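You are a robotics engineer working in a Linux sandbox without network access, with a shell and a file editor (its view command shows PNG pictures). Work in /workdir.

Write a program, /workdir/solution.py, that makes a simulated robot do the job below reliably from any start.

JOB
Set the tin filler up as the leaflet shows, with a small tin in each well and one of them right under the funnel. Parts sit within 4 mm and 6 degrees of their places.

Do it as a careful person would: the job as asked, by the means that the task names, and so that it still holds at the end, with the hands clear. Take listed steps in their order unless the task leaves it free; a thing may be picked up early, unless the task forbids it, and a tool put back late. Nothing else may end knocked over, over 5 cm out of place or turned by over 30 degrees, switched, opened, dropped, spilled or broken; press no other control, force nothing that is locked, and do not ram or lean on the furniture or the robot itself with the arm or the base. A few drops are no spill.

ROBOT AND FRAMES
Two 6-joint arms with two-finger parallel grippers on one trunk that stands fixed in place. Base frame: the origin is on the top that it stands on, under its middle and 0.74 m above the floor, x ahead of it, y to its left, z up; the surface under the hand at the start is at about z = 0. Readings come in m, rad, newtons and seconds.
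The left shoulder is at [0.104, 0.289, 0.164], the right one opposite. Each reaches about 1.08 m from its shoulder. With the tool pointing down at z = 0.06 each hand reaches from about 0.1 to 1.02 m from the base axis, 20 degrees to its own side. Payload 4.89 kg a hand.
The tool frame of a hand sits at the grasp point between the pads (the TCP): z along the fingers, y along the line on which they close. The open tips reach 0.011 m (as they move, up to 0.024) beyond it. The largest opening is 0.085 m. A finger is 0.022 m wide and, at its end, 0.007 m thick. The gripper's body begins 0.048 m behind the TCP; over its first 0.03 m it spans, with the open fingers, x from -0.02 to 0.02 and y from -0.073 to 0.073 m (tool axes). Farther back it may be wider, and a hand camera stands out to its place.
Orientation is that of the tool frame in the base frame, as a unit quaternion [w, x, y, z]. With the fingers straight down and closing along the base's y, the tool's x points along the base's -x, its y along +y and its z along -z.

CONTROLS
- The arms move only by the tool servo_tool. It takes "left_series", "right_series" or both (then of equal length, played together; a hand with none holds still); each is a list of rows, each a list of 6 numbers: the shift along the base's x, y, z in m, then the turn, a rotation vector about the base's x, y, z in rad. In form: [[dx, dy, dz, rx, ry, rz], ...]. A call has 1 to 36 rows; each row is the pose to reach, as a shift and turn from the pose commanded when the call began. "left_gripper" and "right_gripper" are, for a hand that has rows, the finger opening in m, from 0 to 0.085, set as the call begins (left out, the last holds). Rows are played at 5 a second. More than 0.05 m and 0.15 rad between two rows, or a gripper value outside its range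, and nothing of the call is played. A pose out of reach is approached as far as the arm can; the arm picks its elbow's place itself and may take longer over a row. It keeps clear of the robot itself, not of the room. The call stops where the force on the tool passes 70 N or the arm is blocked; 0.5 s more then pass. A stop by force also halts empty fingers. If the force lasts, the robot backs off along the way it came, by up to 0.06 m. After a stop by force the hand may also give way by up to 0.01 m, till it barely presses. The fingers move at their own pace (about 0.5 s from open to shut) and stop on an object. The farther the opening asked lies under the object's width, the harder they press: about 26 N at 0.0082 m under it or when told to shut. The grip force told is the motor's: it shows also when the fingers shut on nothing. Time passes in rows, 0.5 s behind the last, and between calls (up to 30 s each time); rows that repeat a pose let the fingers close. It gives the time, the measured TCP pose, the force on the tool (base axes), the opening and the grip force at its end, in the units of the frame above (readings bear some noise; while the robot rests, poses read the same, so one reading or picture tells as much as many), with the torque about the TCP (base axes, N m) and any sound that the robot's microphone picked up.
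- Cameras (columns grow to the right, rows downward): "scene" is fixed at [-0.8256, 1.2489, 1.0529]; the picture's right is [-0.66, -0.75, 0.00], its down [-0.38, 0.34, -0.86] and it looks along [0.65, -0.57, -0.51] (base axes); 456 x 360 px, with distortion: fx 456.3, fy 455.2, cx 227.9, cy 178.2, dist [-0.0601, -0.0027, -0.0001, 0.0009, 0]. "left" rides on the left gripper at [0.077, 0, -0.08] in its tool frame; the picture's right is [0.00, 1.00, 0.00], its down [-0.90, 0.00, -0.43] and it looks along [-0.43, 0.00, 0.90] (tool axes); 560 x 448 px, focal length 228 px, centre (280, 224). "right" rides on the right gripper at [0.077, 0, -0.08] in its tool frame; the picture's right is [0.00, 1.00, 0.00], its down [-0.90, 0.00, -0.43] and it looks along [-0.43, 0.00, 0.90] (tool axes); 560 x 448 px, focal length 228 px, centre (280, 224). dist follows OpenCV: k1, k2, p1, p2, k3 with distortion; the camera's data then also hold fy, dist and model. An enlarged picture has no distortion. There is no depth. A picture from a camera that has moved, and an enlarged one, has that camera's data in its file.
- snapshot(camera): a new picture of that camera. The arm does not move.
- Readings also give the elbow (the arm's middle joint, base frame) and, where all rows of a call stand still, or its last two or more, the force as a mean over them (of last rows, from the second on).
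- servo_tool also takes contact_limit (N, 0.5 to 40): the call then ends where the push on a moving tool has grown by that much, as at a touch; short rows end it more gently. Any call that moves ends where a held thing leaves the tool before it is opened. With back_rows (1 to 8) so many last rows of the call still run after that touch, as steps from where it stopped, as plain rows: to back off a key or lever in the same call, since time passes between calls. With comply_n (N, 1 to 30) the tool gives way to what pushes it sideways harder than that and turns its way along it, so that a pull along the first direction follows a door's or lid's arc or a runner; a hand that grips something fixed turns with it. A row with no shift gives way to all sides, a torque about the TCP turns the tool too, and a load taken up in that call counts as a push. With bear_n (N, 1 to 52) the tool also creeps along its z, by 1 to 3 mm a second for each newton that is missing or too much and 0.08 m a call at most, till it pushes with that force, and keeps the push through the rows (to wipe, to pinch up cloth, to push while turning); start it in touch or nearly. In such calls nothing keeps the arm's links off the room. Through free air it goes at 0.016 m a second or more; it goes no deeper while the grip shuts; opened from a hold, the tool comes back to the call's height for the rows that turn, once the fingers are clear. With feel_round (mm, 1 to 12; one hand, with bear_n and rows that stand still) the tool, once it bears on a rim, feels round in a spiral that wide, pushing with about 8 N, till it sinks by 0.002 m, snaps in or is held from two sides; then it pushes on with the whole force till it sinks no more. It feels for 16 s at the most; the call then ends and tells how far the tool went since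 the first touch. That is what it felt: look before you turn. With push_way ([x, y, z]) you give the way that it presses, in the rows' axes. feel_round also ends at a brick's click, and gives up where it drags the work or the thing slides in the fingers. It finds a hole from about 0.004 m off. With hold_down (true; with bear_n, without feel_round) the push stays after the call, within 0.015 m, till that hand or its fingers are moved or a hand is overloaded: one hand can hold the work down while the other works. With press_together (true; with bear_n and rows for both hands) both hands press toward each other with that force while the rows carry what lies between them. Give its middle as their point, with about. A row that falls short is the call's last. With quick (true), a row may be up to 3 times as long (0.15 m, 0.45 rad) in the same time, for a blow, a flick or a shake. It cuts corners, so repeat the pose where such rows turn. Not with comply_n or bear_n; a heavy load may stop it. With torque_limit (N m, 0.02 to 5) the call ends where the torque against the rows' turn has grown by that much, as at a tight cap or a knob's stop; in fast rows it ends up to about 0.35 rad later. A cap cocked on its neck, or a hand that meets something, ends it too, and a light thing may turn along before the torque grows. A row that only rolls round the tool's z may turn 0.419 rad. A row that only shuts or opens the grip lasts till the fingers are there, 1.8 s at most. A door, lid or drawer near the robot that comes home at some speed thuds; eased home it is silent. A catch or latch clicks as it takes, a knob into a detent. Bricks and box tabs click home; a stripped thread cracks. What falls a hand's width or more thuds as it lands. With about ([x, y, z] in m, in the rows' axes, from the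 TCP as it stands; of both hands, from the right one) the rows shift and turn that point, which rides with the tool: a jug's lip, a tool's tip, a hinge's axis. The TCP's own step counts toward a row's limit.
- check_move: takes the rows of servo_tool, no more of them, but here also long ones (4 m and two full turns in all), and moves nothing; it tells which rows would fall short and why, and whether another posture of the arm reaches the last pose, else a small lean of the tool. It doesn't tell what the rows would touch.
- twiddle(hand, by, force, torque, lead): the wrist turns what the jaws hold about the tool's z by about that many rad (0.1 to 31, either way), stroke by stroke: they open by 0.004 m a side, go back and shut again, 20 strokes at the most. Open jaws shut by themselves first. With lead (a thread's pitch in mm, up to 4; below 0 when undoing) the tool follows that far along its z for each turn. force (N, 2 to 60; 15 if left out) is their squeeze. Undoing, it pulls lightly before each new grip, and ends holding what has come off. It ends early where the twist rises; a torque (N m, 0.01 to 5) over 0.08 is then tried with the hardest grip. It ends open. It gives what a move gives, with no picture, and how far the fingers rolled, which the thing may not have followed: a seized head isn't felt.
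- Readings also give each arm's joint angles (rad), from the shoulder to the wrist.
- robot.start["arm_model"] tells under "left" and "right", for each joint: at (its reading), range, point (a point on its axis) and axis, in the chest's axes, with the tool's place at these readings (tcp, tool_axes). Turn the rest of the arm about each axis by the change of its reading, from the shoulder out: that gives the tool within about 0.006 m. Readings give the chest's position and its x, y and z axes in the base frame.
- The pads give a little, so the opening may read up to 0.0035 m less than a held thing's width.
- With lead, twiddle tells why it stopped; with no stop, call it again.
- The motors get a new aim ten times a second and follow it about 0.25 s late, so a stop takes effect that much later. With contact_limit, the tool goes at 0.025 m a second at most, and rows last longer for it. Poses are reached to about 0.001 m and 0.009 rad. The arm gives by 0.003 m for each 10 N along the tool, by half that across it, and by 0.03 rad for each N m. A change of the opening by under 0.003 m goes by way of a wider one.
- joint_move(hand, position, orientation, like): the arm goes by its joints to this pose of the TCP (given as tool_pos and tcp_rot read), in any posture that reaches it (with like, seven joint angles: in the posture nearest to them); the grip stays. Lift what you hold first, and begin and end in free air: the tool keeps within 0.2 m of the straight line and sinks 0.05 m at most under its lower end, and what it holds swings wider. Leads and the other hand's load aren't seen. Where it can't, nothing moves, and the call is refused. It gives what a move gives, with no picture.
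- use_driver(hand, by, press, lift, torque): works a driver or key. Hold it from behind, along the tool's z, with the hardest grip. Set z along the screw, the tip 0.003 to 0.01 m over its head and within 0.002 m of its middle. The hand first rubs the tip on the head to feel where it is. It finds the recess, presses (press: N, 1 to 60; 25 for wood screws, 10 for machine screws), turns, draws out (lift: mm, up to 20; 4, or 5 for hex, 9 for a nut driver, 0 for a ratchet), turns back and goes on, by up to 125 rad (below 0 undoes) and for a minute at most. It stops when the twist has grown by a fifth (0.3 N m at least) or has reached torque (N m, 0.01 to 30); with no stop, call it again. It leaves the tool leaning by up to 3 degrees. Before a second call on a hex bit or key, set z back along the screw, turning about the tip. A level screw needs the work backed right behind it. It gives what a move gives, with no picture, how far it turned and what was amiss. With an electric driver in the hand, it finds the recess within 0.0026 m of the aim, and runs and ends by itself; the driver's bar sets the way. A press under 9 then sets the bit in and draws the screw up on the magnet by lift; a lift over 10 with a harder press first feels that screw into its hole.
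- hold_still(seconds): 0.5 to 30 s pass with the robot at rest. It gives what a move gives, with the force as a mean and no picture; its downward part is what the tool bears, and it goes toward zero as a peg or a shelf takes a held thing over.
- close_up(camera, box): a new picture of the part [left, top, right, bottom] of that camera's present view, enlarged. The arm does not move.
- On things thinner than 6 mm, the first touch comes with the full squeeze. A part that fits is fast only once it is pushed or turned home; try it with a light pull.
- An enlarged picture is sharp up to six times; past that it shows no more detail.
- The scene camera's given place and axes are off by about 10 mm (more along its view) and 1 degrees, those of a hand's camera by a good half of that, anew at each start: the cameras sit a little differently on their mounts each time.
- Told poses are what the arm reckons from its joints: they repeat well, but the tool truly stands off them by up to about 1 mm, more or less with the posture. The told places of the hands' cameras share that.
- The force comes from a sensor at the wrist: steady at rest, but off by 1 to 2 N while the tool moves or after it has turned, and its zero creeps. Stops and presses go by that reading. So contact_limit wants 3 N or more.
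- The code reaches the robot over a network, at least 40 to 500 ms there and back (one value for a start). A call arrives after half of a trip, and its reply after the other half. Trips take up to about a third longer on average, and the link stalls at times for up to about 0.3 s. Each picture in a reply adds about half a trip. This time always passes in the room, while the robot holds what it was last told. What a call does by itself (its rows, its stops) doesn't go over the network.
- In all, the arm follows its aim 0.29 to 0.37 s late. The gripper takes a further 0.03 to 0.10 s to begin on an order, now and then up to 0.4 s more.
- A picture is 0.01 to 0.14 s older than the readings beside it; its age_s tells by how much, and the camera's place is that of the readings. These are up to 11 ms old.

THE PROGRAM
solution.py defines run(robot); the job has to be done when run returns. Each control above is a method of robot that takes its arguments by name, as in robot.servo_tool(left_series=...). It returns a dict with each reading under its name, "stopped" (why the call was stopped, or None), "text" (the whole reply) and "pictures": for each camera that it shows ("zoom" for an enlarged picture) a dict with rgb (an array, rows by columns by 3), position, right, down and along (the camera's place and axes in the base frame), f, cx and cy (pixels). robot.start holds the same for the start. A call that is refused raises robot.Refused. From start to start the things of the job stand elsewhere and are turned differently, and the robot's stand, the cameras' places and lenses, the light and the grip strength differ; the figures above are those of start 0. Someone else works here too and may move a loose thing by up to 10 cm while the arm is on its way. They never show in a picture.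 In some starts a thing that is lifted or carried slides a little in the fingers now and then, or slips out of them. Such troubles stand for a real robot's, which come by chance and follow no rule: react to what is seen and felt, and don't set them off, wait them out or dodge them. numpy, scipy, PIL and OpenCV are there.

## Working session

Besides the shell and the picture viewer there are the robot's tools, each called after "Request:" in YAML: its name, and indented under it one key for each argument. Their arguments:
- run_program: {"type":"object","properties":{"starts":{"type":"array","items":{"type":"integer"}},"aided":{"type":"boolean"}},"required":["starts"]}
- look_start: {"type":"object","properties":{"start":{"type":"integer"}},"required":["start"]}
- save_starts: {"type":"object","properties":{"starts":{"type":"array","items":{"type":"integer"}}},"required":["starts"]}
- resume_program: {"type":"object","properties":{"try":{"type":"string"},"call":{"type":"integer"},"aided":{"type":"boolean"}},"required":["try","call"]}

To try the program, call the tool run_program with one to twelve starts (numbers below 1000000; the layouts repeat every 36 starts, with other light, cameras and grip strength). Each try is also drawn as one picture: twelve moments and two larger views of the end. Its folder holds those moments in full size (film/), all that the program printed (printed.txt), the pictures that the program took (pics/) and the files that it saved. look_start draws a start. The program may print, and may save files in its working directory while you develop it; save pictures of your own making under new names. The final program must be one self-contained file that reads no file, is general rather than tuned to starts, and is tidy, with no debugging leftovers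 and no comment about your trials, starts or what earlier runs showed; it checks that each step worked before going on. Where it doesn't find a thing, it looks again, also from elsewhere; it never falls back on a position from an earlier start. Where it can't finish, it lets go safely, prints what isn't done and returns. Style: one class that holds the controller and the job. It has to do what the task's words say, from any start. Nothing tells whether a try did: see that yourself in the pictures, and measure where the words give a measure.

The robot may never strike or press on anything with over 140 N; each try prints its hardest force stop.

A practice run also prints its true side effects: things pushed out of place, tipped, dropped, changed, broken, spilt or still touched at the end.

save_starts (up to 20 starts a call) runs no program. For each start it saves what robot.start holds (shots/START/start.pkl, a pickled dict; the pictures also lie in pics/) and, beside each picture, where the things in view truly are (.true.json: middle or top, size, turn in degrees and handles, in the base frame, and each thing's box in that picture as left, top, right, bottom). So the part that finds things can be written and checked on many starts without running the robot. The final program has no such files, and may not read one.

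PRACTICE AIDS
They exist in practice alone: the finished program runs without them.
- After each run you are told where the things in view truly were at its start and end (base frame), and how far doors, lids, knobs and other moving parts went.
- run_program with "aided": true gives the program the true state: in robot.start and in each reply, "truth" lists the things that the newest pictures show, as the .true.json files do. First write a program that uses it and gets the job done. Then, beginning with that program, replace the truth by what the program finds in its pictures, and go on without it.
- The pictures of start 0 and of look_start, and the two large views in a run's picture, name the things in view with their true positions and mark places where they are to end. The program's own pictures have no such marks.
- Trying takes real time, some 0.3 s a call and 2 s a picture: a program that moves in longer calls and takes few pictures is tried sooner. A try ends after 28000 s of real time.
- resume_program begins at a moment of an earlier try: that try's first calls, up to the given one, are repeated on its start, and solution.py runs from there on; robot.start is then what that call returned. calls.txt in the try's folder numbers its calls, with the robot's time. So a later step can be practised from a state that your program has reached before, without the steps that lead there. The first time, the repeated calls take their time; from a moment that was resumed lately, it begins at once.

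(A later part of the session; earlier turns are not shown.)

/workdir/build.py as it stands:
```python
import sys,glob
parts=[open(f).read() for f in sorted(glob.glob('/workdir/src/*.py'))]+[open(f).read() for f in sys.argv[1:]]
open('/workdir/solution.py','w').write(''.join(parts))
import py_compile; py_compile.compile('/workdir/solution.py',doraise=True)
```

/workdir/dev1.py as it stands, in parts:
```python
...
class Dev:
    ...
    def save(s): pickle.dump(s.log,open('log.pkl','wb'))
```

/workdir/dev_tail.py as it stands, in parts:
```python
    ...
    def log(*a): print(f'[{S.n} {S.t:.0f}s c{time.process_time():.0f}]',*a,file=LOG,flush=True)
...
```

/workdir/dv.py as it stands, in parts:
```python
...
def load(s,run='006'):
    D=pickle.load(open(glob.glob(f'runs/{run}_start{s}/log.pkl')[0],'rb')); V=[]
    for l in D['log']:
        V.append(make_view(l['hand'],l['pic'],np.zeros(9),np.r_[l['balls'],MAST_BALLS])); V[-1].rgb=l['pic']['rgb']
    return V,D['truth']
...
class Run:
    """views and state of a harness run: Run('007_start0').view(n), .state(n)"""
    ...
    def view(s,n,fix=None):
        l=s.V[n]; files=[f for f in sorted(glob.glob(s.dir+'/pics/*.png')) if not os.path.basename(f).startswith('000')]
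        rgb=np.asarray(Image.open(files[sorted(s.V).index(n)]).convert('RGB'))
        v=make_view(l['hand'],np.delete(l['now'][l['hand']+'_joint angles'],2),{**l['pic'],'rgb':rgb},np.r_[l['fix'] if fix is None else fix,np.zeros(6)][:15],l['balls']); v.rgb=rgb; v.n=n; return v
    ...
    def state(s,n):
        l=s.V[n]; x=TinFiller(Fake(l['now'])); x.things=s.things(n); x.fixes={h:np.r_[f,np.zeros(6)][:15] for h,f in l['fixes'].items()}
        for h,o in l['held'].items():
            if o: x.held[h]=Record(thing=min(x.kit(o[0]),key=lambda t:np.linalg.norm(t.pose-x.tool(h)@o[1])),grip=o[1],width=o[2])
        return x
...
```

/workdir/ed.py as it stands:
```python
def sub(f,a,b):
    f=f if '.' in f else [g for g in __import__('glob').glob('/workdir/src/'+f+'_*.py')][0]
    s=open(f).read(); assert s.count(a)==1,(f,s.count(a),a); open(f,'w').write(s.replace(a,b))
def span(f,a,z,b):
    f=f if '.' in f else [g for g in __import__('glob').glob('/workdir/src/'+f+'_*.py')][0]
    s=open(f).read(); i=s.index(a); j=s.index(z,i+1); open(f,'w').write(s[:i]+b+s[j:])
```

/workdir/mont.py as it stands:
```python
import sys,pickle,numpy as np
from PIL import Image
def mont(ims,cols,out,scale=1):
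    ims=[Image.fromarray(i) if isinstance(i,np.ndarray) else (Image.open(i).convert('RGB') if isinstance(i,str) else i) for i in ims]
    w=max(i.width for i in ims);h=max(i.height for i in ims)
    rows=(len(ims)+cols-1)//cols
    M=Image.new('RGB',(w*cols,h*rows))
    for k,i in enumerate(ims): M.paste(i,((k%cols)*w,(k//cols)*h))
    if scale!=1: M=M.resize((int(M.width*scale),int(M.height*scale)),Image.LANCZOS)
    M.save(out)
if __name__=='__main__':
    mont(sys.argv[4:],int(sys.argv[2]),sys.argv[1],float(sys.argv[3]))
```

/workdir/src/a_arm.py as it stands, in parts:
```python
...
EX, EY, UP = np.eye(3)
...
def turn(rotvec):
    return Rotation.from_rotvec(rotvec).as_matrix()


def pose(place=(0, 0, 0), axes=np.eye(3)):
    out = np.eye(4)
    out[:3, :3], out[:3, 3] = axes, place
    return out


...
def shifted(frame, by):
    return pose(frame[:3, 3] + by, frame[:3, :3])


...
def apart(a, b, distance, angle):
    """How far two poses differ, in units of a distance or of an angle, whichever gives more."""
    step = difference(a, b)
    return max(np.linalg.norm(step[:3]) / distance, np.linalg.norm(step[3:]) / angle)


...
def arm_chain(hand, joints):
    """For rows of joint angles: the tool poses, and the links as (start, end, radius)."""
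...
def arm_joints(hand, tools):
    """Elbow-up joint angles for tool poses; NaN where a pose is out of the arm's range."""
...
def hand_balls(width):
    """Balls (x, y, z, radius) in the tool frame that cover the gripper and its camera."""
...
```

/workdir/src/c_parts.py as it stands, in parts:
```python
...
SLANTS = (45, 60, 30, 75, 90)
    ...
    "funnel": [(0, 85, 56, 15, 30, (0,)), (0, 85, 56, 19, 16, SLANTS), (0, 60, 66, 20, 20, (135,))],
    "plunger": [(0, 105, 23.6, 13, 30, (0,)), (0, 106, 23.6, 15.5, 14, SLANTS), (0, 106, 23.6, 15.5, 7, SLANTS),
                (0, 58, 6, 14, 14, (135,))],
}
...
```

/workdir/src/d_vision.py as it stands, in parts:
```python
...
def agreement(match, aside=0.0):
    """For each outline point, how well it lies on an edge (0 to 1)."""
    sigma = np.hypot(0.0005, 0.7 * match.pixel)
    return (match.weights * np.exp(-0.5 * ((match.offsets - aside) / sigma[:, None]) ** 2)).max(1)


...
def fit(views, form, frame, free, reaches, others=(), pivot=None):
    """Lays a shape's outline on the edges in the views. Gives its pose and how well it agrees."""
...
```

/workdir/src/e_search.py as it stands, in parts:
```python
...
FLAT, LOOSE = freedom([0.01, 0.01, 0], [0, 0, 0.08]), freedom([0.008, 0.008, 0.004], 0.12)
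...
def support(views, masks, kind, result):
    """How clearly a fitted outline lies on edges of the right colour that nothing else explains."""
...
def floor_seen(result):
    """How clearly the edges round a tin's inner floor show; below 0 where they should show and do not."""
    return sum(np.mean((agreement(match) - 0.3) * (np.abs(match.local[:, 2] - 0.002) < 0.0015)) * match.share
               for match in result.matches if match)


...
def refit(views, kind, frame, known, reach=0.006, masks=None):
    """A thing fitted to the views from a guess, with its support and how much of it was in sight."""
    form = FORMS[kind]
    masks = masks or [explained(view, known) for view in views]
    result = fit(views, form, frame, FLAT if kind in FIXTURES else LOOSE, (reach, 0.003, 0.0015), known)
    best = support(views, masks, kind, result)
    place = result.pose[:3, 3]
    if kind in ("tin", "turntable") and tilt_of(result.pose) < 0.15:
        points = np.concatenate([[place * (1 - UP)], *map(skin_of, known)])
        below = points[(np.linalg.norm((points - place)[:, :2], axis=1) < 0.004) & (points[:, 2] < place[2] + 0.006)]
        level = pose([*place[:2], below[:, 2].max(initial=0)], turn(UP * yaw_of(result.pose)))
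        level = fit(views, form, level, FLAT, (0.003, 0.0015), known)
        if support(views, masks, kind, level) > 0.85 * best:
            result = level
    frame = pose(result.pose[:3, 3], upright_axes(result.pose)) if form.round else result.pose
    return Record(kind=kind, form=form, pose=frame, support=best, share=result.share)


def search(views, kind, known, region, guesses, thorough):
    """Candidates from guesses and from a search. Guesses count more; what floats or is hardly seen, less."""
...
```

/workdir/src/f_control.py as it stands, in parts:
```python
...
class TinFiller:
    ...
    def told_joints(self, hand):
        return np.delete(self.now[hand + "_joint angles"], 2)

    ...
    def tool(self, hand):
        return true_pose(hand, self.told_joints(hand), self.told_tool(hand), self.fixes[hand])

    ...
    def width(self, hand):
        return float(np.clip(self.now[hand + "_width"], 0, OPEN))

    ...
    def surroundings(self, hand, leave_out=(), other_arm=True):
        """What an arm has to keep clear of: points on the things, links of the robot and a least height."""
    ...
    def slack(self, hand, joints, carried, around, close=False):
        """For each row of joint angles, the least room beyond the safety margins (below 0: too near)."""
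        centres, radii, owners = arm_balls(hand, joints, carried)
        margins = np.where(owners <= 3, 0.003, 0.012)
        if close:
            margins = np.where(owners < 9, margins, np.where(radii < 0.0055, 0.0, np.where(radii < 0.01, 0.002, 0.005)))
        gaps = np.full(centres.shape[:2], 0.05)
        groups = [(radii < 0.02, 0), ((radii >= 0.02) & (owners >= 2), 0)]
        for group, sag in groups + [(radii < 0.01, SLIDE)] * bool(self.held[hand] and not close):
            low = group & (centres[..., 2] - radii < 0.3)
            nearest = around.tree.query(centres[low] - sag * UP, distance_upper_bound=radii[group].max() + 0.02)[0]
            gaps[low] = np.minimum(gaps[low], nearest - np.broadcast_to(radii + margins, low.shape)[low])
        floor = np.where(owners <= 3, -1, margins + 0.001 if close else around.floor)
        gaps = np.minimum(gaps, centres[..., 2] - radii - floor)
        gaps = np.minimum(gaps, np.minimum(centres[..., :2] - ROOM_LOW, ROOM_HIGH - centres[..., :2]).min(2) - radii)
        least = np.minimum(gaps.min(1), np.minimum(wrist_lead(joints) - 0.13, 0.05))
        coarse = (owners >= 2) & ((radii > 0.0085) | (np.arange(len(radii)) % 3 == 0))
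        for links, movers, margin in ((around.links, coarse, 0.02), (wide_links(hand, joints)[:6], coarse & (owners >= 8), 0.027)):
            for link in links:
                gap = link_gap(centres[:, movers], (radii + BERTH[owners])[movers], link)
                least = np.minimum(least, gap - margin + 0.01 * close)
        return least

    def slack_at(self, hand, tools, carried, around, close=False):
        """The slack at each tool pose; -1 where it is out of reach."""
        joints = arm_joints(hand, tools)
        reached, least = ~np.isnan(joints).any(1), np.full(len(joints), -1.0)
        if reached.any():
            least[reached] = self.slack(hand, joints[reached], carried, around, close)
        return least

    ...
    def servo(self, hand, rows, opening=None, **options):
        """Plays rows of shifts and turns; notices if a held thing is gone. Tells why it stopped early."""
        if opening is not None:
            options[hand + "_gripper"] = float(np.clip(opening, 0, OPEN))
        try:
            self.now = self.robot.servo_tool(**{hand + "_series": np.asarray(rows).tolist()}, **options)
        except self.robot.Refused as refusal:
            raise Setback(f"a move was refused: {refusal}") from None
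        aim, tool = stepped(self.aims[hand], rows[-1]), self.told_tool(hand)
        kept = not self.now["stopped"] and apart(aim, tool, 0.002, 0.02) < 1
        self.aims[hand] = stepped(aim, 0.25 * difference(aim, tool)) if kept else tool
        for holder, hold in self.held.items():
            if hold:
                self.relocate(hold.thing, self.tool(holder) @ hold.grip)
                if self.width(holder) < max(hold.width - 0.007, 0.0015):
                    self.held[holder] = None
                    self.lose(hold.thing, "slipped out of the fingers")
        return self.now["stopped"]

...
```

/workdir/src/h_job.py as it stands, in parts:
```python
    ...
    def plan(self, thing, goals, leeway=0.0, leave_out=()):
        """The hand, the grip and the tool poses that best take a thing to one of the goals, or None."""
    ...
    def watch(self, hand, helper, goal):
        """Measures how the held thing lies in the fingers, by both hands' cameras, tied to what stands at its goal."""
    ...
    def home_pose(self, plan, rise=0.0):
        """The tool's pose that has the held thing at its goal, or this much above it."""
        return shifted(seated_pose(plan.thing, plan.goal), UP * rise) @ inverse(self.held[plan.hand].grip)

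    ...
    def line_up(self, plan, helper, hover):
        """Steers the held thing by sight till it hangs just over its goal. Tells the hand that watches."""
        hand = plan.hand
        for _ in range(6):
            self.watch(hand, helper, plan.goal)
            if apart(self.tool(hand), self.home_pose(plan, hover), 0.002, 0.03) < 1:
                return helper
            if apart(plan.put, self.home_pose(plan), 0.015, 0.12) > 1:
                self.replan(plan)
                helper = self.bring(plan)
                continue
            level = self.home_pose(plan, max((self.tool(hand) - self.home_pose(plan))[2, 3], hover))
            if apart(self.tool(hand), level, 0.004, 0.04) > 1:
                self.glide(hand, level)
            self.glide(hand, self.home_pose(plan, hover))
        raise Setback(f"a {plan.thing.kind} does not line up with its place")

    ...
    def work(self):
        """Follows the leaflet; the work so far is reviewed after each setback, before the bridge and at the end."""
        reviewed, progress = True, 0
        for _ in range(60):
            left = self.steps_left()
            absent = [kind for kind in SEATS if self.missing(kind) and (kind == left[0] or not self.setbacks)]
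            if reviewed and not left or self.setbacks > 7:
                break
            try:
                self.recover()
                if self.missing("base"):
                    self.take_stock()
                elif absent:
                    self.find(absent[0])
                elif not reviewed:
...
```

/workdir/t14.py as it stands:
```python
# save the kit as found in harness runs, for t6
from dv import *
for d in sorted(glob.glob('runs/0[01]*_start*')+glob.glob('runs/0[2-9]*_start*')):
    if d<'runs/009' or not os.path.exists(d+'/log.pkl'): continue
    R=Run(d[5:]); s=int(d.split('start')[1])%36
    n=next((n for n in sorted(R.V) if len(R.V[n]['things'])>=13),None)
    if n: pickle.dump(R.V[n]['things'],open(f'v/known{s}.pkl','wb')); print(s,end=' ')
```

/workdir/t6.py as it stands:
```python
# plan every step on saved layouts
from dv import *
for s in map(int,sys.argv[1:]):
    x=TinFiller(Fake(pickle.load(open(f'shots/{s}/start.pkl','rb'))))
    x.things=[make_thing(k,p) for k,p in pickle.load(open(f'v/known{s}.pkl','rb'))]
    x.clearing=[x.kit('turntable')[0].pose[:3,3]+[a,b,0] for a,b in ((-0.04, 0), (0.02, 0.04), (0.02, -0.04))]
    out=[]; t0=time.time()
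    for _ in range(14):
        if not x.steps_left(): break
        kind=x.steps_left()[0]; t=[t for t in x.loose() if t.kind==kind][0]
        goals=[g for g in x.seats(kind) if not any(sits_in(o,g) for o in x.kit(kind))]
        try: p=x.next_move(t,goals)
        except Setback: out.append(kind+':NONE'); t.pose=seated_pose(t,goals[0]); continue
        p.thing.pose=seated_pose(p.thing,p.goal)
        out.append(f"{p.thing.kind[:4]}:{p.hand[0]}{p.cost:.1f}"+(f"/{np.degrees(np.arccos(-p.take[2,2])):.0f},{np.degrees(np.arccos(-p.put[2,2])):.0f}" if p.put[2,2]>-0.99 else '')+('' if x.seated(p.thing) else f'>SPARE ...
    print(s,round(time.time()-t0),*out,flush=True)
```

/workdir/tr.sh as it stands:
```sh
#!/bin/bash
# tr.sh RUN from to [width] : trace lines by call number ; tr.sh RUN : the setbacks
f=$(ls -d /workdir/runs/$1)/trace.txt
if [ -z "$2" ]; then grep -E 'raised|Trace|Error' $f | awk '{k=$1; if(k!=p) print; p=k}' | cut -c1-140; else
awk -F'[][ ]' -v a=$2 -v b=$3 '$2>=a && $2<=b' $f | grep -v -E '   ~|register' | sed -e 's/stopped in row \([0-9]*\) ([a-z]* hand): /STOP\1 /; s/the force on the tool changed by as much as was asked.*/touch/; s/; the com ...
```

```bash
cd /workdir; cat > e1.py <<'E'
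from ed import *
sub('e','(agreement(match) - 0.3) *','(agreement(match) - 0.22) *')
sub('e','''    best = support(views, masks, kind, result)
    place =''','''    if kind == "tin":
        flipped = fit(views, form, result.pose @ pose(2 * form.middle, turn(np.pi * EY)), LOOSE, (0.0015,), known)
        if floor_seen(flipped) > floor_seen(result) + 0.05:
            result = flipped
    best = support(views, masks, kind, result)
    place =''')
sub('f','''if self.width(holder) < max(hold.width - 0.007, 0.0015):''','''if self.width(holder) < max(hold.width - 0.007, 0.0015) or "left the tool" in (self.now["stopped"] or ""):''')
sub('f','''        gaps = np.minimum(gaps, centres[..., 2] - radii - floor)
''','''        gaps = np.minimum(gaps, centres[..., 2] - radii - floor)
        gaps = np.where((margins == 0) & (gaps < 0), 4 * gaps, gaps)  # the finger tips have no margin to give up
''')
sub('c','''(0, 106, 23.6, 15.5, 7, SLANTS),
                (0, 58, 6, 14, 14, (135,))],''','''(0, 106, 23.6, 15.5, 7, SLANTS),
                (0, 106, 23.6, 15.5, 4.5, (90,)), (0, 58, 6, 14, 14, (135,)), (0, 30, 6, 20, 6, (90, 120))],''')
sub('h','''        for _ in range(6):
            self.watch(hand, helper, plan.goal)
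            if apart(self.tool(hand), self.home_pose(plan, hover), 0.002, 0.03) < 1:''','''        for looseness in (1, 1, 1, 1.5, 2, 3):
            self.watch(hand, helper, plan.goal)
            if apart(self.tool(hand), self.home_pose(plan, hover), 0.002, 0.03) < looseness:''')
sub('h','self.setbacks > 7','self.setbacks > 11')
sub('h','for _ in range(60):','for _ in range(90):')
E
python3 e1.py; python3 t14.py > /dev/null; (python3 t6.py 0 1 2 3 4 5 7 8 9 10 11 13 14 15 16 > p1.txt 2>&1 &  python3 t6.py $(seq 17 33) > p2.txt 2>&1; wait); cat p1.txt p2.txt | sed -e 's/turn:[lr][0-2]\.[0-9] //; s/ tin:[lr][01]\.[0-9] / /g; s/ tin:[lr][01]\.[0-9] / /g; s/ post:[lr][01]\.[0-9] / /g;s/ post:[lr][01]\.[0-9] / /g'
```

```text
0 21 post:l0.9/44,45 post:l1.1/47,45 brid:l1.4 plun:l8.6/34,90>SPARE0 funn:r3.5/21,75 plun:l0.5/45,45
1 18 post:l1.3/45,45 post:l1.3/45,45 brid:l1.5 funn:l0.2 plun:l2.1/45,45
2 30 tin:r0.8/45,45>SPARE0 post:l1.0/45,45 brid:r1.9 funn:l0.3 plun:r9.3/29,48>SPARE72 plun:r0.9/27,45
3 24 tin:r0.6/45,45>SPARE0 tin:l1.1/45,45>SPARE0 post:r0.8/45,45 brid:l1.2 funn:l0.3 plun:l2.1/45,45
4 19 post:l1.3/45,45 post:l1.2/44,45 brid:l1.4 funn:l0.2 plun:r2.5/30,60
5 20 post:l1.3/45,45 post:r1.2/45,45 brid:l1.1 funn:l0.2 plun:r3.4/16,75
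7 29 turn:r1.1/30,30 tin:l0.9/41,45>SPARE0 tin:r1.0/45,45>SPARE0 brid:r1.5 funn:l0.4 plun:l0.6
8 19 post:l1.3/43,45 brid:l1.9 funn:l0.3 plun:l2.3/48,45
9 31 tin:l2.6 brid:l3.2 funn:l0.5 plun:r4.0/0,18>SPARE72 plun:r1.8/12,60
10 23 tin:l0.7/45,45>SPARE0 funn:l2.3/34,45>SPARE0 post:l1.4/45,45 brid:l0.4 funn:l0.2 plun:r2.1/31,60
11 20 funn:l1.3/27,45>SPARE0 post:l1.3/47,45 post:r1.2/45,45 brid:l3.4/26,30 funn:l0.2 plun:r9.4/30,48>SPARE72 plun:r0.8/27,45
13 18 post:l1.5/46,45 post:r1.3/45,45 brid:l1.4 funn:l0.2 plun:l3.9/53,45
14 23 tin:r0.6/45,45>SPARE0 brid:l1.6 funn:r1.2/28,45 plun:l0.7/47,45
15 16 post:l1.3/45,45 post:l1.2/45,45 brid:l1.4 funn:l1.9/23,45 plun:l0.5
16 31 funn:l1.0/32,45>SPARE0 post:r0.7/45,45 brid:l1.5 funn:l0.4 plun:r8.5/15,90
17 25 tin:l0.4/45,45>SPARE0 post:l1.3/47,45 post:r1.2/45,45 brid:l4.6/21,15 funn:l0.2 plun:l1.8/31,60
18 17 post:l1.4/46,45 brid:l1.6 funn:l0.3 plun:l1.2/46,45
19 23 post:l1.0/45,45 post:l1.3/44,45 brid:l2.4 funn:l0.2 plun:r2.5/31,60
20 17 post:l1.3/44,45 post:l0.9/44,45 brid:l1.4 funn:l0.3 plun:l1.1/27,45
21 30 post:l1.2/45,45 post:r1.2/45,45 brid:l1.2 funn:l0.2 plun:r7.1/33,18>SPARE72 plun:r1.7/27,45
22 28 tin:r1.1/45,45>SPARE0 tin:r0.5/45,45>SPARE0 brid:l1.5 funn:l0.5 plun:l0.7
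23 19 tin:l1.1/45,45>SPARE0 post:r0.7/45,45 brid:l1.6 funn:l0.4 plun:l3.5/53,45
24 50 tin:r0.7/45,45>SPARE0 tin:r0.5/45,45>SPARE0 brid:l2.1 funn:l0.8/28,45 plun:r8.0/15,18>SPARE72 plun:r1.2/28,45
25 18 post:l1.1/48,45 post:l1.1/45,45 brid:l1.2 funn:l0.3 plun:r4.8/33,75
26 27 tin:r1.4/45,45>SPARE0 brid:l4.3/18,15 funn:l0.5 plun:l1.7/31,45
27 16 post:l1.4/47,45 post:r1.3/45,45 brid:l1.3 funn:l0.2 plun:l2.7/33,60
28 26 turn:r0.9/30,30 tin:l1.1/45,45>SPARE0 tin:r1.0/45,45>SPARE0 brid:r1.4 funn:l0.4 plun:l2.2/31,60
29 18 post:l1.3/45,45 post:r1.2/45,45 brid:l2.4 funn:l1.3/30,45 plun:l0.6
30 34 tin:r0.5/45,45>SPARE0 brid:l1.1 funn:l0.3 plun:l0.8/46,45
31 26 post:r1.0/45,45 brid:l1.4 funn:l0.2 plun:r2.2/30,60
32 35 tin:r0.8/45,45>SPARE0 tin:l1.0/45,45>SPARE0 post:r0.8/44,45 brid:l1.3 funn:l0.4 plun:l0.6
33 27 post:l1.3/45,45 post:r1.2/45,45 brid:r6.0/44,45 funn:l0.2 plun:l1.9/31,60
```

```bash
cd /workdir; python3 build.py dev_tail.py
```

```text
(no output)
```

Request:
run_program:
  starts: [38,88,72,60,47]
  aided: true

```text
start 38: the program ran to its end; ended at 865 s after 381 calls; force stops 0; side effects: none; picture: runs/021_start38/film.png
truly, at the start (base frame, m): filler base middle [0.366, 0.045, 0.018], turned -90.0 degrees; turntable middle [0.415, -0.245, 0.028], turned -65.0 degrees; small tin middle [0.175, -0.105, 0.01], turned 28.0 degrees; small tin middle [0.097, -0.199, 0.01], turned -123.0 degrees; small tin middle [0.248, -0.305, 0.015], turned -14.0 degrees; filler post middle [0.249, 0.327, 0.056], turned -85.0 degrees; filler post middle [0.255, 0.267, 0.056], turned -85.0 degrees; funnel bridge middle [0.179, 0.259, 0.012], turned 89.0 degrees; dropping funnel middle [0.452, 0.311, 0.06], turned -85.0 degrees; plunger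 middle [0.321, 0.258, 0.034], turned -126.0 degrees; pink sock middle [0.615, 0.258, 0.016], its own corners (two of the hem, then the upper outer ends) [[0.684, 0.248, 0.01], [0.577, 0.238, 0.049], [0.658, 0.257, 0.002], [0.659, 0.202, 0.009]], the middle of its top edge [0.611, 0.302, 0.001], 40% lying open; filler leaflet middle [0.645, -0.154, 0.133], turned -89.0 degrees; pink sock middle [0.547, 0.551, 0.011], its own corners (two of the hem, then the upper outer ends) [[0.469, 0.513, 0.003], [0.573, 0.548, 0.019], [0.566, 0.534, 0.002], [0.55, 0.553, 0.001]], the middle of its top edge [0.549, 0.632, 0.005], 45% lying open; black parts tray middle [0.365, -0.245, 0.006], turned -90.0 degrees; grey parts tray middle [0.357, 0.352, 0.045], turned -85.0 degrees
truly, at the end (base frame, m): filler base middle [0.366, 0.045, 0.018], turned -90.0 degrees; turntable middle [0.348, 0.044, 0.037], turned 30.0 degrees; small tin middle [0.323, 0.001, 0.028], turned 42.0 degrees; small tin middle [0.398, 0.044, 0.028], turned -78.0 degrees; small tin middle [0.324, 0.087, 0.028], turned 47.0 degrees; filler post middle [0.398, -0.06, 0.065], turned -146.0 degrees; filler post middle [0.398, 0.15, 0.065], turned -105.0 degrees; funnel bridge middle [0.399, 0.045, 0.104], turned 90.0 degrees; dropping funnel middle [0.399, 0.045, 0.105], turned -125.0 degrees; plunger middle [0.399, 0.045, 0.132], turned -155.0 degrees
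The tin filler is set up.
calls 381 pics 166 t 865 cpu 257

start 88: the program ran to its end; ended at 1175 s after 532 calls; force stops 0; side effects: none; picture: runs/021_start88/film.png
truly, at the start (base frame, m): filler base middle [0.407, 0.008, 0.018], turned -92.0 degrees; turntable middle [0.424, -0.275, 0.028], turned -164.0 degrees; small tin middle [0.12, -0.236, 0.01], turned -75.0 degrees; filler post middle [0.268, 0.227, 0.056], turned -90.0 degrees; funnel bridge middle [0.377, 0.373, 0.023], turned 0.0 degrees; dropping funnel middle [0.391, 0.171, 0.034], turned -35.0 degrees; plunger middle [0.164, 0.278, 0.029], turned -120.0 degrees; filler leaflet middle [0.64, -0.205, 0.133], turned -90.0 degrees; pink sock middle [0.615, 0.208, 0.016], its own corners (two of the hem, then the upper outer ends) [[0.684, 0.198, 0.01], [0.577, 0.188, 0.049], [0.658, 0.207, 0.002], [0.659, 0.152, 0.009]], the middle of its top edge [0.611, 0.252, 0.001], 40% lying open; grey parts tray middle [0.377, 0.303, 0.045], turned -90.0 degrees; pink sock middle [0.547, 0.501, 0.011], its own corners (two of the hem, then the upper outer ends) [[0.469, 0.463, 0.003], [0.573, 0.498, 0.019], [0.566, 0.484, 0.002], [0.55, 0.503, 0.001]], the middle of its top edge [0.549, 0.582, 0.005], 45% lying open; black parts tray middle [0.365, -0.295, 0.006], turned -90.0 degrees
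truly, at the end (base frame, m): filler base middle [0.407, 0.008, 0.018], turned -92.0 degrees; turntable middle [0.39, 0.009, 0.037], turned -92.0 degrees; small tin middle [0.363, -0.033, 0.028], turned 81.0 degrees; small tin middle [0.367, 0.053, 0.028], turned -33.0 degrees; small tin middle [0.439, 0.007, 0.028], turned 161.0 degrees; filler post middle [0.436, -0.098, 0.065], turned -127.0 degrees; filler post middle [0.443, 0.112, 0.065], turned -107.0 degrees; funnel bridge middle [0.44, 0.007, 0.104], turned -92.0 degrees; dropping funnel middle [0.439, 0.007, 0.105], turned -11.0 degrees; plunger middle [0.439, 0.007, 0.132], turned -140.0 degrees
Setback: a plunger does not go into its place
Setback: a plunger does not go into its place
The tin filler is set up.
calls 532 pics 216 t 1175 cpu 294

start 72: the program ran to its end; ended at 837 s after 355 calls; force stops 0; side effects: none; picture: runs/021_start72/film.png
truly, at the start (base frame, m): filler base middle [0.308, 0.088, 0.018], turned 9.0 degrees; turntable middle [0.415, -0.195, 0.028], turned -65.0 degrees; small tin middle [0.273, -0.123, 0.015], turned -90.0 degrees; filler post middle [0.258, 0.397, 0.056], turned -91.0 degrees; filler post middle [0.256, 0.337, 0.056], turned -91.0 degrees; funnel bridge middle [0.37, 0.479, 0.023], turned -2.0 degrees; dropping funnel middle [0.341, 0.265, 0.033], turned 110.0 degrees; plunger middle [0.277, 0.271, 0.04], turned -150.0 degrees; filler leaflet middle [0.64, -0.105, 0.133], turned -90.0 degrees; pink sock middle [0.615, 0.309, 0.016], its own corners (two of the hem, then the upper outer ends) [[0.684, 0.298, 0.01], [0.577, 0.289, 0.049], [0.658, 0.307, 0.002], [0.659, 0.252, 0.009]], the middle of its top edge [0.611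, 0.353, 0.001], 40% lying open; pink sock middle [0.547, 0.602, 0.011], its own corners (two of the hem, then the upper outer ends) [[0.469, 0.564, 0.003], [0.572, 0.598, 0.019], [0.566, 0.584, 0.002], [0.55, 0.604, 0.001]], the middle of its top edge [0.549, 0.682, 0.005], 45% lying open; grey parts tray middle [0.368, 0.409, 0.045], turned -91.0 degrees; black parts tray middle [0.365, -0.195, 0.006], turned -90.0 degrees; cream muslin middle [0.33, 0.604, 0.017], its own corners [[0.439, 0.57, 0.001], [0.339, 0.589, 0.001], [0.251, 0.687, 0.002], [0.358, 0.556, 0.051]], 24% lying open
truly, at the end (base frame, m): filler base middle [0.308, 0.088, 0.018], turned 9.0 degrees; turntable middle [0.312, 0.07, 0.037], turned 9.0 degrees; small tin middle [0.358, 0.053, 0.028], turned -54.0 degrees; small tin middle [0.273, 0.039, 0.028], turned -161.0 degrees; small tin middle [0.303, 0.119, 0.028], turned -108.0 degrees; filler post middle [0.407, 0.136, 0.065], turned -150.0 degrees; filler post middle [0.2, 0.102, 0.065], turned -129.0 degrees; funnel bridge middle [0.303, 0.119, 0.104], turned 9.0 degrees; dropping funnel middle [0.303, 0.119, 0.105], turned -51.0 degrees; plunger middle [0.303, 0.119, 0.132], turned 50.0 degrees
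The tin filler is set up.
calls 355 pics 155 t 836 cpu 217

start 60: the program ran to its end; ended at 1153 s after 534 calls; force stops 0; side effects: none; picture: runs/021_start60/film.png
truly, at the start (base frame, m): filler base middle [0.304, -0.027, 0.018], turned 174.0 degrees; turntable middle [0.417, -0.327, 0.028], turned -66.0 degrees; small tin middle [0.142, -0.238, 0.01], turned -77.0 degrees; small tin middle [0.274, -0.396, 0.015], turned -91.0 degrees; filler post middle [0.281, 0.274, 0.056], turned -93.0 degrees; filler post middle [0.278, 0.214, 0.056], turned -93.0 degrees; funnel bridge middle [0.337, 0.374, 0.021], turned 176.0 degrees; dropping funnel middle [0.439, 0.131, 0.029], turned 167.0 degrees; plunger middle [0.084, 0.262, 0.029], turned -119.0 degrees; pink sock middle [0.615, 0.209, 0.016], its own corners (two of the hem, then the upper outer ends) [[0.684, 0.198, 0.01], [0.577, 0.189, 0.049], [0.658, 0.207, 0.002], [0.659, 0.152, 0.009]], the middle of its top edge [0.611, 0.253, 0.001], 40% lying open; grey parts tray middle [0.392, 0.283, 0.045], turned -93.0 degrees; filler leaflet middle [0.643, -0.219, 0.133], turned -91.0 degrees; pink sock middle [0.547, 0.502, 0.011], its own corners (two of the hem, then the upper outer ends) [[0.469, 0.464, 0.003], [0.572, 0.498, 0.019], [0.566, 0.484, 0.002], [0.55, 0.504, 0.001]], the middle of its top edge [0.549, 0.582, 0.005], 45% lying open; black parts tray middle [0.367, -0.326, 0.006], turned -91.0 degrees; green face cloth middle [0.33, -0.525, 0.031], its own corners [[0.356, -0.48, 0.003], [0.256, -0.492, 0.003], [0.268, -0.575, 0.003], [0.434, -0.518, 0.005]], 18% lying open
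truly, at the end (base frame, m): filler base middle [0.304, -0.027, 0.018], turned 174.0 degrees; turntable middle [0.306, -0.01, 0.037], turned -66.0 degrees; small tin middle [0.301, -0.059, 0.028], turned -53.0 degrees; small tin middle [0.266, 0.02, 0.028], turned -46.0 degrees; small tin middle [0.352, 0.011, 0.028], turned -21.0 degrees; filler post middle [0.196, -0.048, 0.065], turned -108.0 degrees; filler post middle [0.405, -0.07, 0.065], turned -118.0 degrees; funnel bridge middle [0.301, -0.06, 0.104], turned 174.0 degrees; dropping funnel middle [0.301, -0.059, 0.105], turned -175.0 degrees; plunger middle [0.301, -0.059, 0.132], turned -146.0 degrees
Setback: a turntable has been moved
Setback: a tin does not go into its place
Setback: a bridge slipped out of the fingers
The tin filler is set up.
calls 534 pics 222 t 1153 cpu 254

start 47: the program ran to its end; ended at 900 s after 383 calls; force stops 0; side effects: none; picture: runs/021_start47/film.png
truly, at the start (base frame, m): filler base middle [0.336, 0.085, 0.018], turned -85.0 degrees; turntable middle [0.415, -0.195, 0.028], turned -65.0 degrees; small tin middle [0.139, -0.14, 0.01], turned -45.0 degrees; filler post middle [0.247, 0.38, 0.056], turned -89.0 degrees; filler post middle [0.248, 0.32, 0.056], turned -89.0 degrees; funnel bridge middle [0.251, 0.461, 0.021], turned -9.0 degrees; dropping funnel middle [0.401, 0.254, 0.03], turned 175.0 degrees; plunger middle [0.309, 0.314, 0.034], turned -137.0 degrees; filler leaflet middle [0.64, -0.105, 0.133], turned -90.0 degrees; pink sock middle [0.615, 0.308, 0.016], its own corners (two of the hem, then the upper outer ends) [[0.684, 0.298, 0.01], [0.577, 0.288, 0.049], [0.658, 0.307, 0.002], [0.659, 0.252, 0.009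]], the middle of its top edge [0.611, 0.352, 0.001], 40% lying open; grey parts tray middle [0.357, 0.397, 0.045], turned -89.0 degrees; pink sock middle [0.547, 0.601, 0.011], its own corners (two of the hem, then the upper outer ends) [[0.469, 0.563, 0.003], [0.573, 0.598, 0.019], [0.566, 0.584, 0.002], [0.55, 0.603, 0.001]], the middle of its top edge [0.549, 0.682, 0.005], 45% lying open; black parts tray middle [0.365, -0.195, 0.006], turned -90.0 degrees; cream muslin middle [0.33, 0.604, 0.017], its own corners [[0.439, 0.57, 0.001], [0.339, 0.588, 0.001], [0.252, 0.687, 0.002], [0.359, 0.556, 0.051]], 24% lying open
truly, at the end (base frame, m): filler base middle [0.336, 0.085, 0.018], turned -85.0 degrees; turntable middle [0.318, 0.083, 0.037], turned -85.0 degrees; small tin middle [0.368, 0.087, 0.028], turned -11.0 degrees; small tin middle [0.297, 0.038, 0.028], turned -71.0 degrees; small tin middle [0.29, 0.125, 0.028], turned -56.0 degrees; filler post middle [0.377, -0.017, 0.065], turned 176.0 degrees; filler post middle [0.36, 0.192, 0.065], turned -107.0 degrees; funnel bridge middle [0.369, 0.087, 0.104], turned -85.0 degrees; dropping funnel middle [0.368, 0.087, 0.105], turned -149.0 degrees; plunger middle [0.368, 0.088, 0.132], turned -133.0 degrees
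The tin filler is set up.
calls 383 pics 166 t 900 cpu 224
```

```bash
cd /workdir; ./tr.sh 021_start88; ./tr.sh 021_start60; grep -E 'plan plunger.*take' runs/021_start88/trace.txt | cut -c1-170; n=$(./tr.sh 021_start88 | head -1 | sed 's/\[\([0-9]*\).*/\1/'); ./tr.sh 021_start88 $((n-48)) $((n-18)) 170 | awk '!/\] fit/ || !s[$1]++'
```

```text
[380 800s c214] carry raised Setback('a plunger does not go into its place')
[451 944s c231] carry raised Setback('a plunger does not go into its place')
[70 175s c88] lose raised Setback('a turntable has been moved')
[273 573s c148] carry raised Setback('a tin does not go into its place')
[392 828s c191] lose raised Setback('a bridge slipped out of the fingers')
[328 719s c205] plan plunger 1 0.0 [] right 8.36 0.024 take [122.1 299.5  39. ] [ 1.3  2.2 -9.7] put [429.1   4.8 180. ] [ 9.7  2.2 -0. ]
[399 861s c223] plan plunger 1 0.0 [] right 9.89 0.024 take [126.2 302.8  38.8] [ 1.2  2.3 -9.7] put [429.    4.8 180. ] [ 9.7  2.2 -0. ]
[470 1006s c248] plan plunger 15 0.0 [] right 8.18 0.024 take [124.4 297.   43.9] [ 2.3  4.4 -8.7] put [ 431.8 -196.9   55.7] [-1.   2.9 -9.5]
[498 1074s c255] plan plunger 1 0.0 [] right 1.01 0.024 take [ 423.3 -187.    53.2] [ 1.6 -4.3 -8.9] put [441.4  -3.6 190.9] [-1.6  6.9 -7.1]
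[332 730s] . r 17 [-0.4 0.1 -80.2] {L7, G0.0356} lag [-0.1 -0.7 0.2 -0.9 -0.5 -0.7] F [0. -0.4 0.3] w35.7 g0.0 
[333 730s] fit plunger [333] sup 0.40 share 0.99 moved [-0.1 -0.1 0. ] err[0.5 -0.3 0.3] T90.2/90
[334 732s] . r 8 [5.1 8.7 -38.6] {L7, G0.0356} lag [-0.1 0.2 -0.1 1.5 -1.3 -0.7] F [0. 0.4 0.3] w35.7 g0.1 
[335 732s] fit plunger [335] sup 0.41 share 0.95 moved [-0.1 -0.1 0. ] err[0.4 -0.4 0.3] T90.2/90
[336 733s] . r 1 [-0.2 -0.1 0. ] {L7, G0.0356} lag [-0.1 0. -0.1 0.1 -0.9 -0.7] F [-0.1 -0.1 0.2] w35.7 g0.1 
[337 736s] . r 3 [0. 0. 0.] {G0.0146} lag [0.1 0.1 0. -4.6 6.8 4.9] F [0.1 -0.2 -0.3] w23.5 g39.2 
[337 736s] carry
[338 740s] . r 17 [0.2 -0. 80.1] {L18} lag [0.5 0.1 0.2 3.2 -3.1 -2.1] F [0.1 -0.1 -0.8] w23.5 g39.7 
[339 747s] . r 31 [308.2 -293.4 178.2] {} lag [0.2 -0.1 0.1 2.2 -4.7 -1.8] F [1.9 7.5 -10.5] w23.5 g38.6 
[340 748s] . r 3 [-0.9 -1. -13.4] {} lag [0.1 -0.4 -0.1 0.1 -0.5 2.6] F [1.8 7.4 -10.5] w23.5 g39.3 
[341 754s] . l 20 [501.6 -118.7 -304. ] {G0.085} lag [-0.1 0.1 0. -0.1 0.2 2.9] F [0. -0.4 0.6] w85.3 g0.1 
[343 754s] fit plunger [342, 343] sup 0.34 share 1.60 moved [-0.2 -0.4 0.2] err[-0.6 0.2 0.4] T0.9/1
[344 758s] . r 15 [-0.3 -0.1 -73.6] {L10} lag [-0.6 0.4 -0.5 -4. 2.6 -2.3] F [0.1 0.3 -0.6] w23.5 g39.4 
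[346 758s] fit plunger [345, 346] sup 0.34 share 1.36 moved [-0.7 -0.2 0. ] err[-1.4 -0.1 0.5] T0.4/0
[347 760s] . r 1 [0.3 0.1 -3.2] {L10} lag [0.4 0. 1. 2.7 1.8 1.1] F [-0.2 0.3 -0.3] w23.5 g39.1 
[348 763s] . r 6 [0. 0. -29.8] {L5} lag [0.2 2.6 -21. -3. 2.8 -0. ] F [-0.1 -0.3 -0.8] w23.5 g39.2 STOP6 the arm was blocked (forearm on something outside)
[349 765s] . r 5 [0.4 2.7 -20.5] {L14} lag [0.8 5.2 -21.5 -5.6 6.4 0. ] F [0.5 0.2 -0.3] w23.5 g39.5 STOP5 the arm was blocked (forearm on something outside)
[350 766s] . r 3 [0. 0. 11.5] {L25} lag [-0.1 -0.1 0.1 0. 0. 0. ] F [0.5 -0.3 -1. ] w23.5 g39.6 
[352 766s] fit plunger [351, 352] sup 0.35 share 1.36 moved [0.3 0.1 0.3] err[-1. 0.3 0.3] T0.8/1
[353 769s] . r 2 [0.7 5.2 -0.1] {L10} lag [0.4 0.1 0.1 0.1 1.2 0. ] F [0.2 -0.4 -0.1] w23.5 g39.1 
[354 770s] . r 1 [0.1 -0. -0.1] {L10} lag [-0. 0.1 0. 1.4 0.5 1.4] F [0.2 0.2 -0.5] w23.5 g39.2 
[356 770s] fit plunger [355, 356] sup 0.35 share 1.36 moved [0.1 0. 0.1] err[-1. -0.1 -0.1] T0.1/0
[357 772s] . r 1 [-0.1 0. -3.1] {L10} lag [-0.1 -0.1 0.1 0.6 -0.5 -3.9] F [-0.3 0.3 -0.3] w23.5 g39.3 
[358 774s] . r 6 [0. -0. -29.9] {L5} lag [0.5 2.5 -20.5 -2.7 2.6 -0.7] F [0.3 0.2 -0.9] w23.5 g39.5 STOP6 the arm was blocked (forearm on something outside)
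[359 777s] . r 5 [0.6 2.5 -20.3] {L14} lag [1.2 4.3 -20.9 -4.6 5.5 -2.8] F [-0.1 -0.1 -0.6] w23.5 g39.2 STOP5 the arm was blocked (forearm on something outside)
[360 778s] . r 3 [0. 0. 12.1] {L25} lag [-0.2 0.1 -0. -1.7 2.6 1.4] F [-0.4 0. -0.7] w23.5 g39.1 
[362 778s] fit plunger [361, 362] sup 0.35 share 1.36 moved [-0.1 -0.1 -0.1] err[-0.7 -0.1 0.1] T0.6/1
```

```bash
cd /workdir; cat > t35.py <<'E'
from dv import *
R=Run('021_start88'); x=R.state(346); h='right'
T=shifted(x.tool(h),[0,0,-0.012]); q=arm_joints(h,T)[0]; print(q,x.told_joints(h))
for a,b,r in arm_chain(h,q)[1]: print(a[0],b[0],r)
print(x.slack_at(h,[T,shifted(T,[0,0,-0.02])],hand_balls(0.024),x.surroundings(h,other_arm=False),True))
print(R.D['events'][-20] if 'events' in R.D else R.D.keys())
E
python3 t35.py | cut -c1-300 | head -30; grep -l 'arm was blocked' runs/*/trace.txt | tr '\n' ' '; grep -h 'arm was blocked' runs/0{1[5-9],2*}_*/trace.txt | sed 's/.*blocked//; s/;.*//' | sort | uniq -c; ls runs/021_start88/film
```

```text
[ 0.8782  0.7368  2.184   4.5049  2.2228 -0.0035] [ 0.878  0.703  2.19   4.479  2.222 -0.003]
[ 0.06  -0.42   0.014] [ 0.06  -0.42   0.044] 0.077
[ 0.06  -0.42   0.084] [ 0.06  -0.42   0.189] 0.062
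[ 0.0292 -0.3945  0.164 ] [-0.0616 -0.3191  0.164 ] 0.061
[-0.0462 -0.3319  0.164 ] [ 0.1361 -0.1121  0.4788] 0.052
[ 0.2269 -0.1875  0.4788] [ 0.123  -0.1013  0.4788] 0.06
[ 0.237  -0.1958  0.4788] [ 0.2918 -0.1297  0.0963] 0.042
[ 0.3087 -0.1437  0.0963] [ 0.194  -0.0486  0.0963] 0.042
[ 0.1942 -0.0484  0.0763] [ 0.1932 -0.0496  0.1963] 0.042
[ 0.1737 -0.0541  0.1961] [ 0.276  -0.0306  0.1972] 0.044
[0.0099 0.0013]
t: 762.8
left_tool_pos: [0.4387, 0.134, 0.2525]
left_tcp_rot: [0.241, 0.666, 0.664, -0.242]
left_wrist_force: [0.0, 0.1, 0.6]
left_wrist_torque: [0.1, -0.02, -0.03]
left_width: 0.0853
left_grasp_force: 0.1
left_joint angles: [-0.009, -0.208, 0.0, 2.145, 1.927, 0.874, -1.587]
left_elbow: [-0.0269, 0.412, 0.58]
right_tool_pos: [0.4288, 0.0017, 0.1978]
right_tcp_rot: [0.71, -0.078, 0.695, 0.082]
right_wrist_force: [-0.1, -0.3, -0.8]
right_wrist_torque: [0.01, -0.04, 0.02]
right_width: 0.0235
right_grasp_force: 39.2
right_joint angles: [0.873, 0.745, 0.0, 2.189, 4.529, 2.217, -0.012]
right_elbow: [0.2401, -0.195, 0.4761]
right joints allow a turn about the tool's z of: [2.967, -2.967]
the right forearm leant on something, up to 73 N
runs/015_start16/trace.txt runs/021_start88/trace.txt      22  (forearm on something outside)
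00_0s.png
01_30s.png
02_100s.png
03_168s.png
04_215s.png
05_275s.png
06_368s.png
07_457s.png
08_571s.png
09_730s.png
10_953s.png
11_1175s.png
```

```bash
cd /workdir; cat > t36.py <<'E'
from dv import *
import re
for d in sorted(glob.glob('runs/0*_start*')):
    if os.path.exists(d+'/log.pkl') and d>'runs/007':
        D=pickle.load(open(d+'/log.pkl','rb'))
        e=[l for t in D.get('events',[]) for l in t.split('\n') if 'leant' in l or 'struck' in l or 'knock' in l or 'bump' in l]
        if e: print(d,len(e),e[:3],max(int(re.search(r'(\d+) N',l).group(1)) for l in e))
R=Run('021_start88')
ims=[R.view(n).rgb[::-1,::-1] for n in (342,343,345,346)]
print([ (n,R.V[n]['hand']) for n in R.V if 380<n<400])
ims+=[np.asarray(Image.open('runs/021_start88/film/09_730s.png').convert('RGB').resize((560,448))),np.asarray(Image.open('runs/021_start88/film/10_953s.png').convert('RGB').resize((560,448)))]
Image.fromarray(np.vstack([np.hstack(ims[:3]),np.hstack(ims[3:])])).save('v/a.png')
E
python3 t36.py; grep -E 'plan .*take|blocked' runs/015_start16/trace.txt | tail -8 | cut -c1-200
```

```text
runs/015_start16 6 ['the right forearm leant on something, up to 74 N', 'the right forearm leant on something, up to 80 N', 'the right forearm leant on something, up to 104 N'] 104
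runs/021_start88 16 ['the right forearm leant on something, up to 73 N', 'the right forearm leant on something, up to 73 N', 'the right forearm leant on something, up to 68 N'] 98
[(390, 'right'), (392, 'right'), (394, 'left'), (397, 'left'), (399, 'left')]
[286 656s c213] plan funnel 1 0.0 [] left 0.43 0.056 take [468.1 253.   97. ] [  0.  -0. -10.] put [439.9   6.9 142. ] [  0.   0. -10.]
[312 709s c220] plan plunger 1 0.0 [] right 8.29 0.024 take [122.5 299.2  38.6] [ 1.3  2.2 -9.7] put [429.9   4.6 180. ] [ 9.7  2.2 -0. ]
[332 758s c224]    . r 7 [ -0.    0.1 -30.1] {'t_limit': 5} lag [  0.8   3.5 -17.4  -4.7   5.6  -1.4] F [ 0.2  0.  -1. ] w23.6 g35.2 stopped in row 7 (right hand): the arm was blocked (forearm on some
[333 760s c224]    . r 4 [  0.7   3.6 -17.8] {'t_limit': 14} lag [  0.8   3.8 -17.4  -5.3   4.1  -0. ] F [ 0.2  0.  -0.7] w23.6 g35.6 stopped in row 4 (right hand): the arm was blocked (forearm on som
[341 769s c225]    . r 6 [  0.   0. -30.] {'t_limit': 5} lag [  0.7   3.1 -17.9  -3.9   5.3  -1.4] F [ 0.   0.2 -1.2] w23.6 g35.5 stopped in row 6 (right hand): the arm was blocked (forearm on somethi
[342 772s c225]    . r 4 [  0.8   3.2 -17.9] {'t_limit': 14} lag [  0.9   5.1 -18.8  -4.3   8.5  -1.4] F [ 0.  -0.1 -0.7] w23.6 g35.4 stopped in row 4 (right hand): the arm was blocked (forearm on som
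[351 782s c227]    . r 7 [  0.1  -0.1 -30.1] {'t_limit': 5} lag [  1.    3.6 -16.1  -3.9   4.7  -2.8] F [ 0.2  0.2 -1. ] w23.6 g35.2 stopped in row 7 (right hand): the arm was blocked (forearm on some
[353 784s c227]    . r 3 [0. 0. 0.] {'gripper': 0.0346} lag [-0.1  0.3 -0.5  0.   0.   0. ] F [0.3 0.2 0.1] w35.2 g0.0 stopped in row 1 (right hand): the arm was blocked (forearm on something outside)
```

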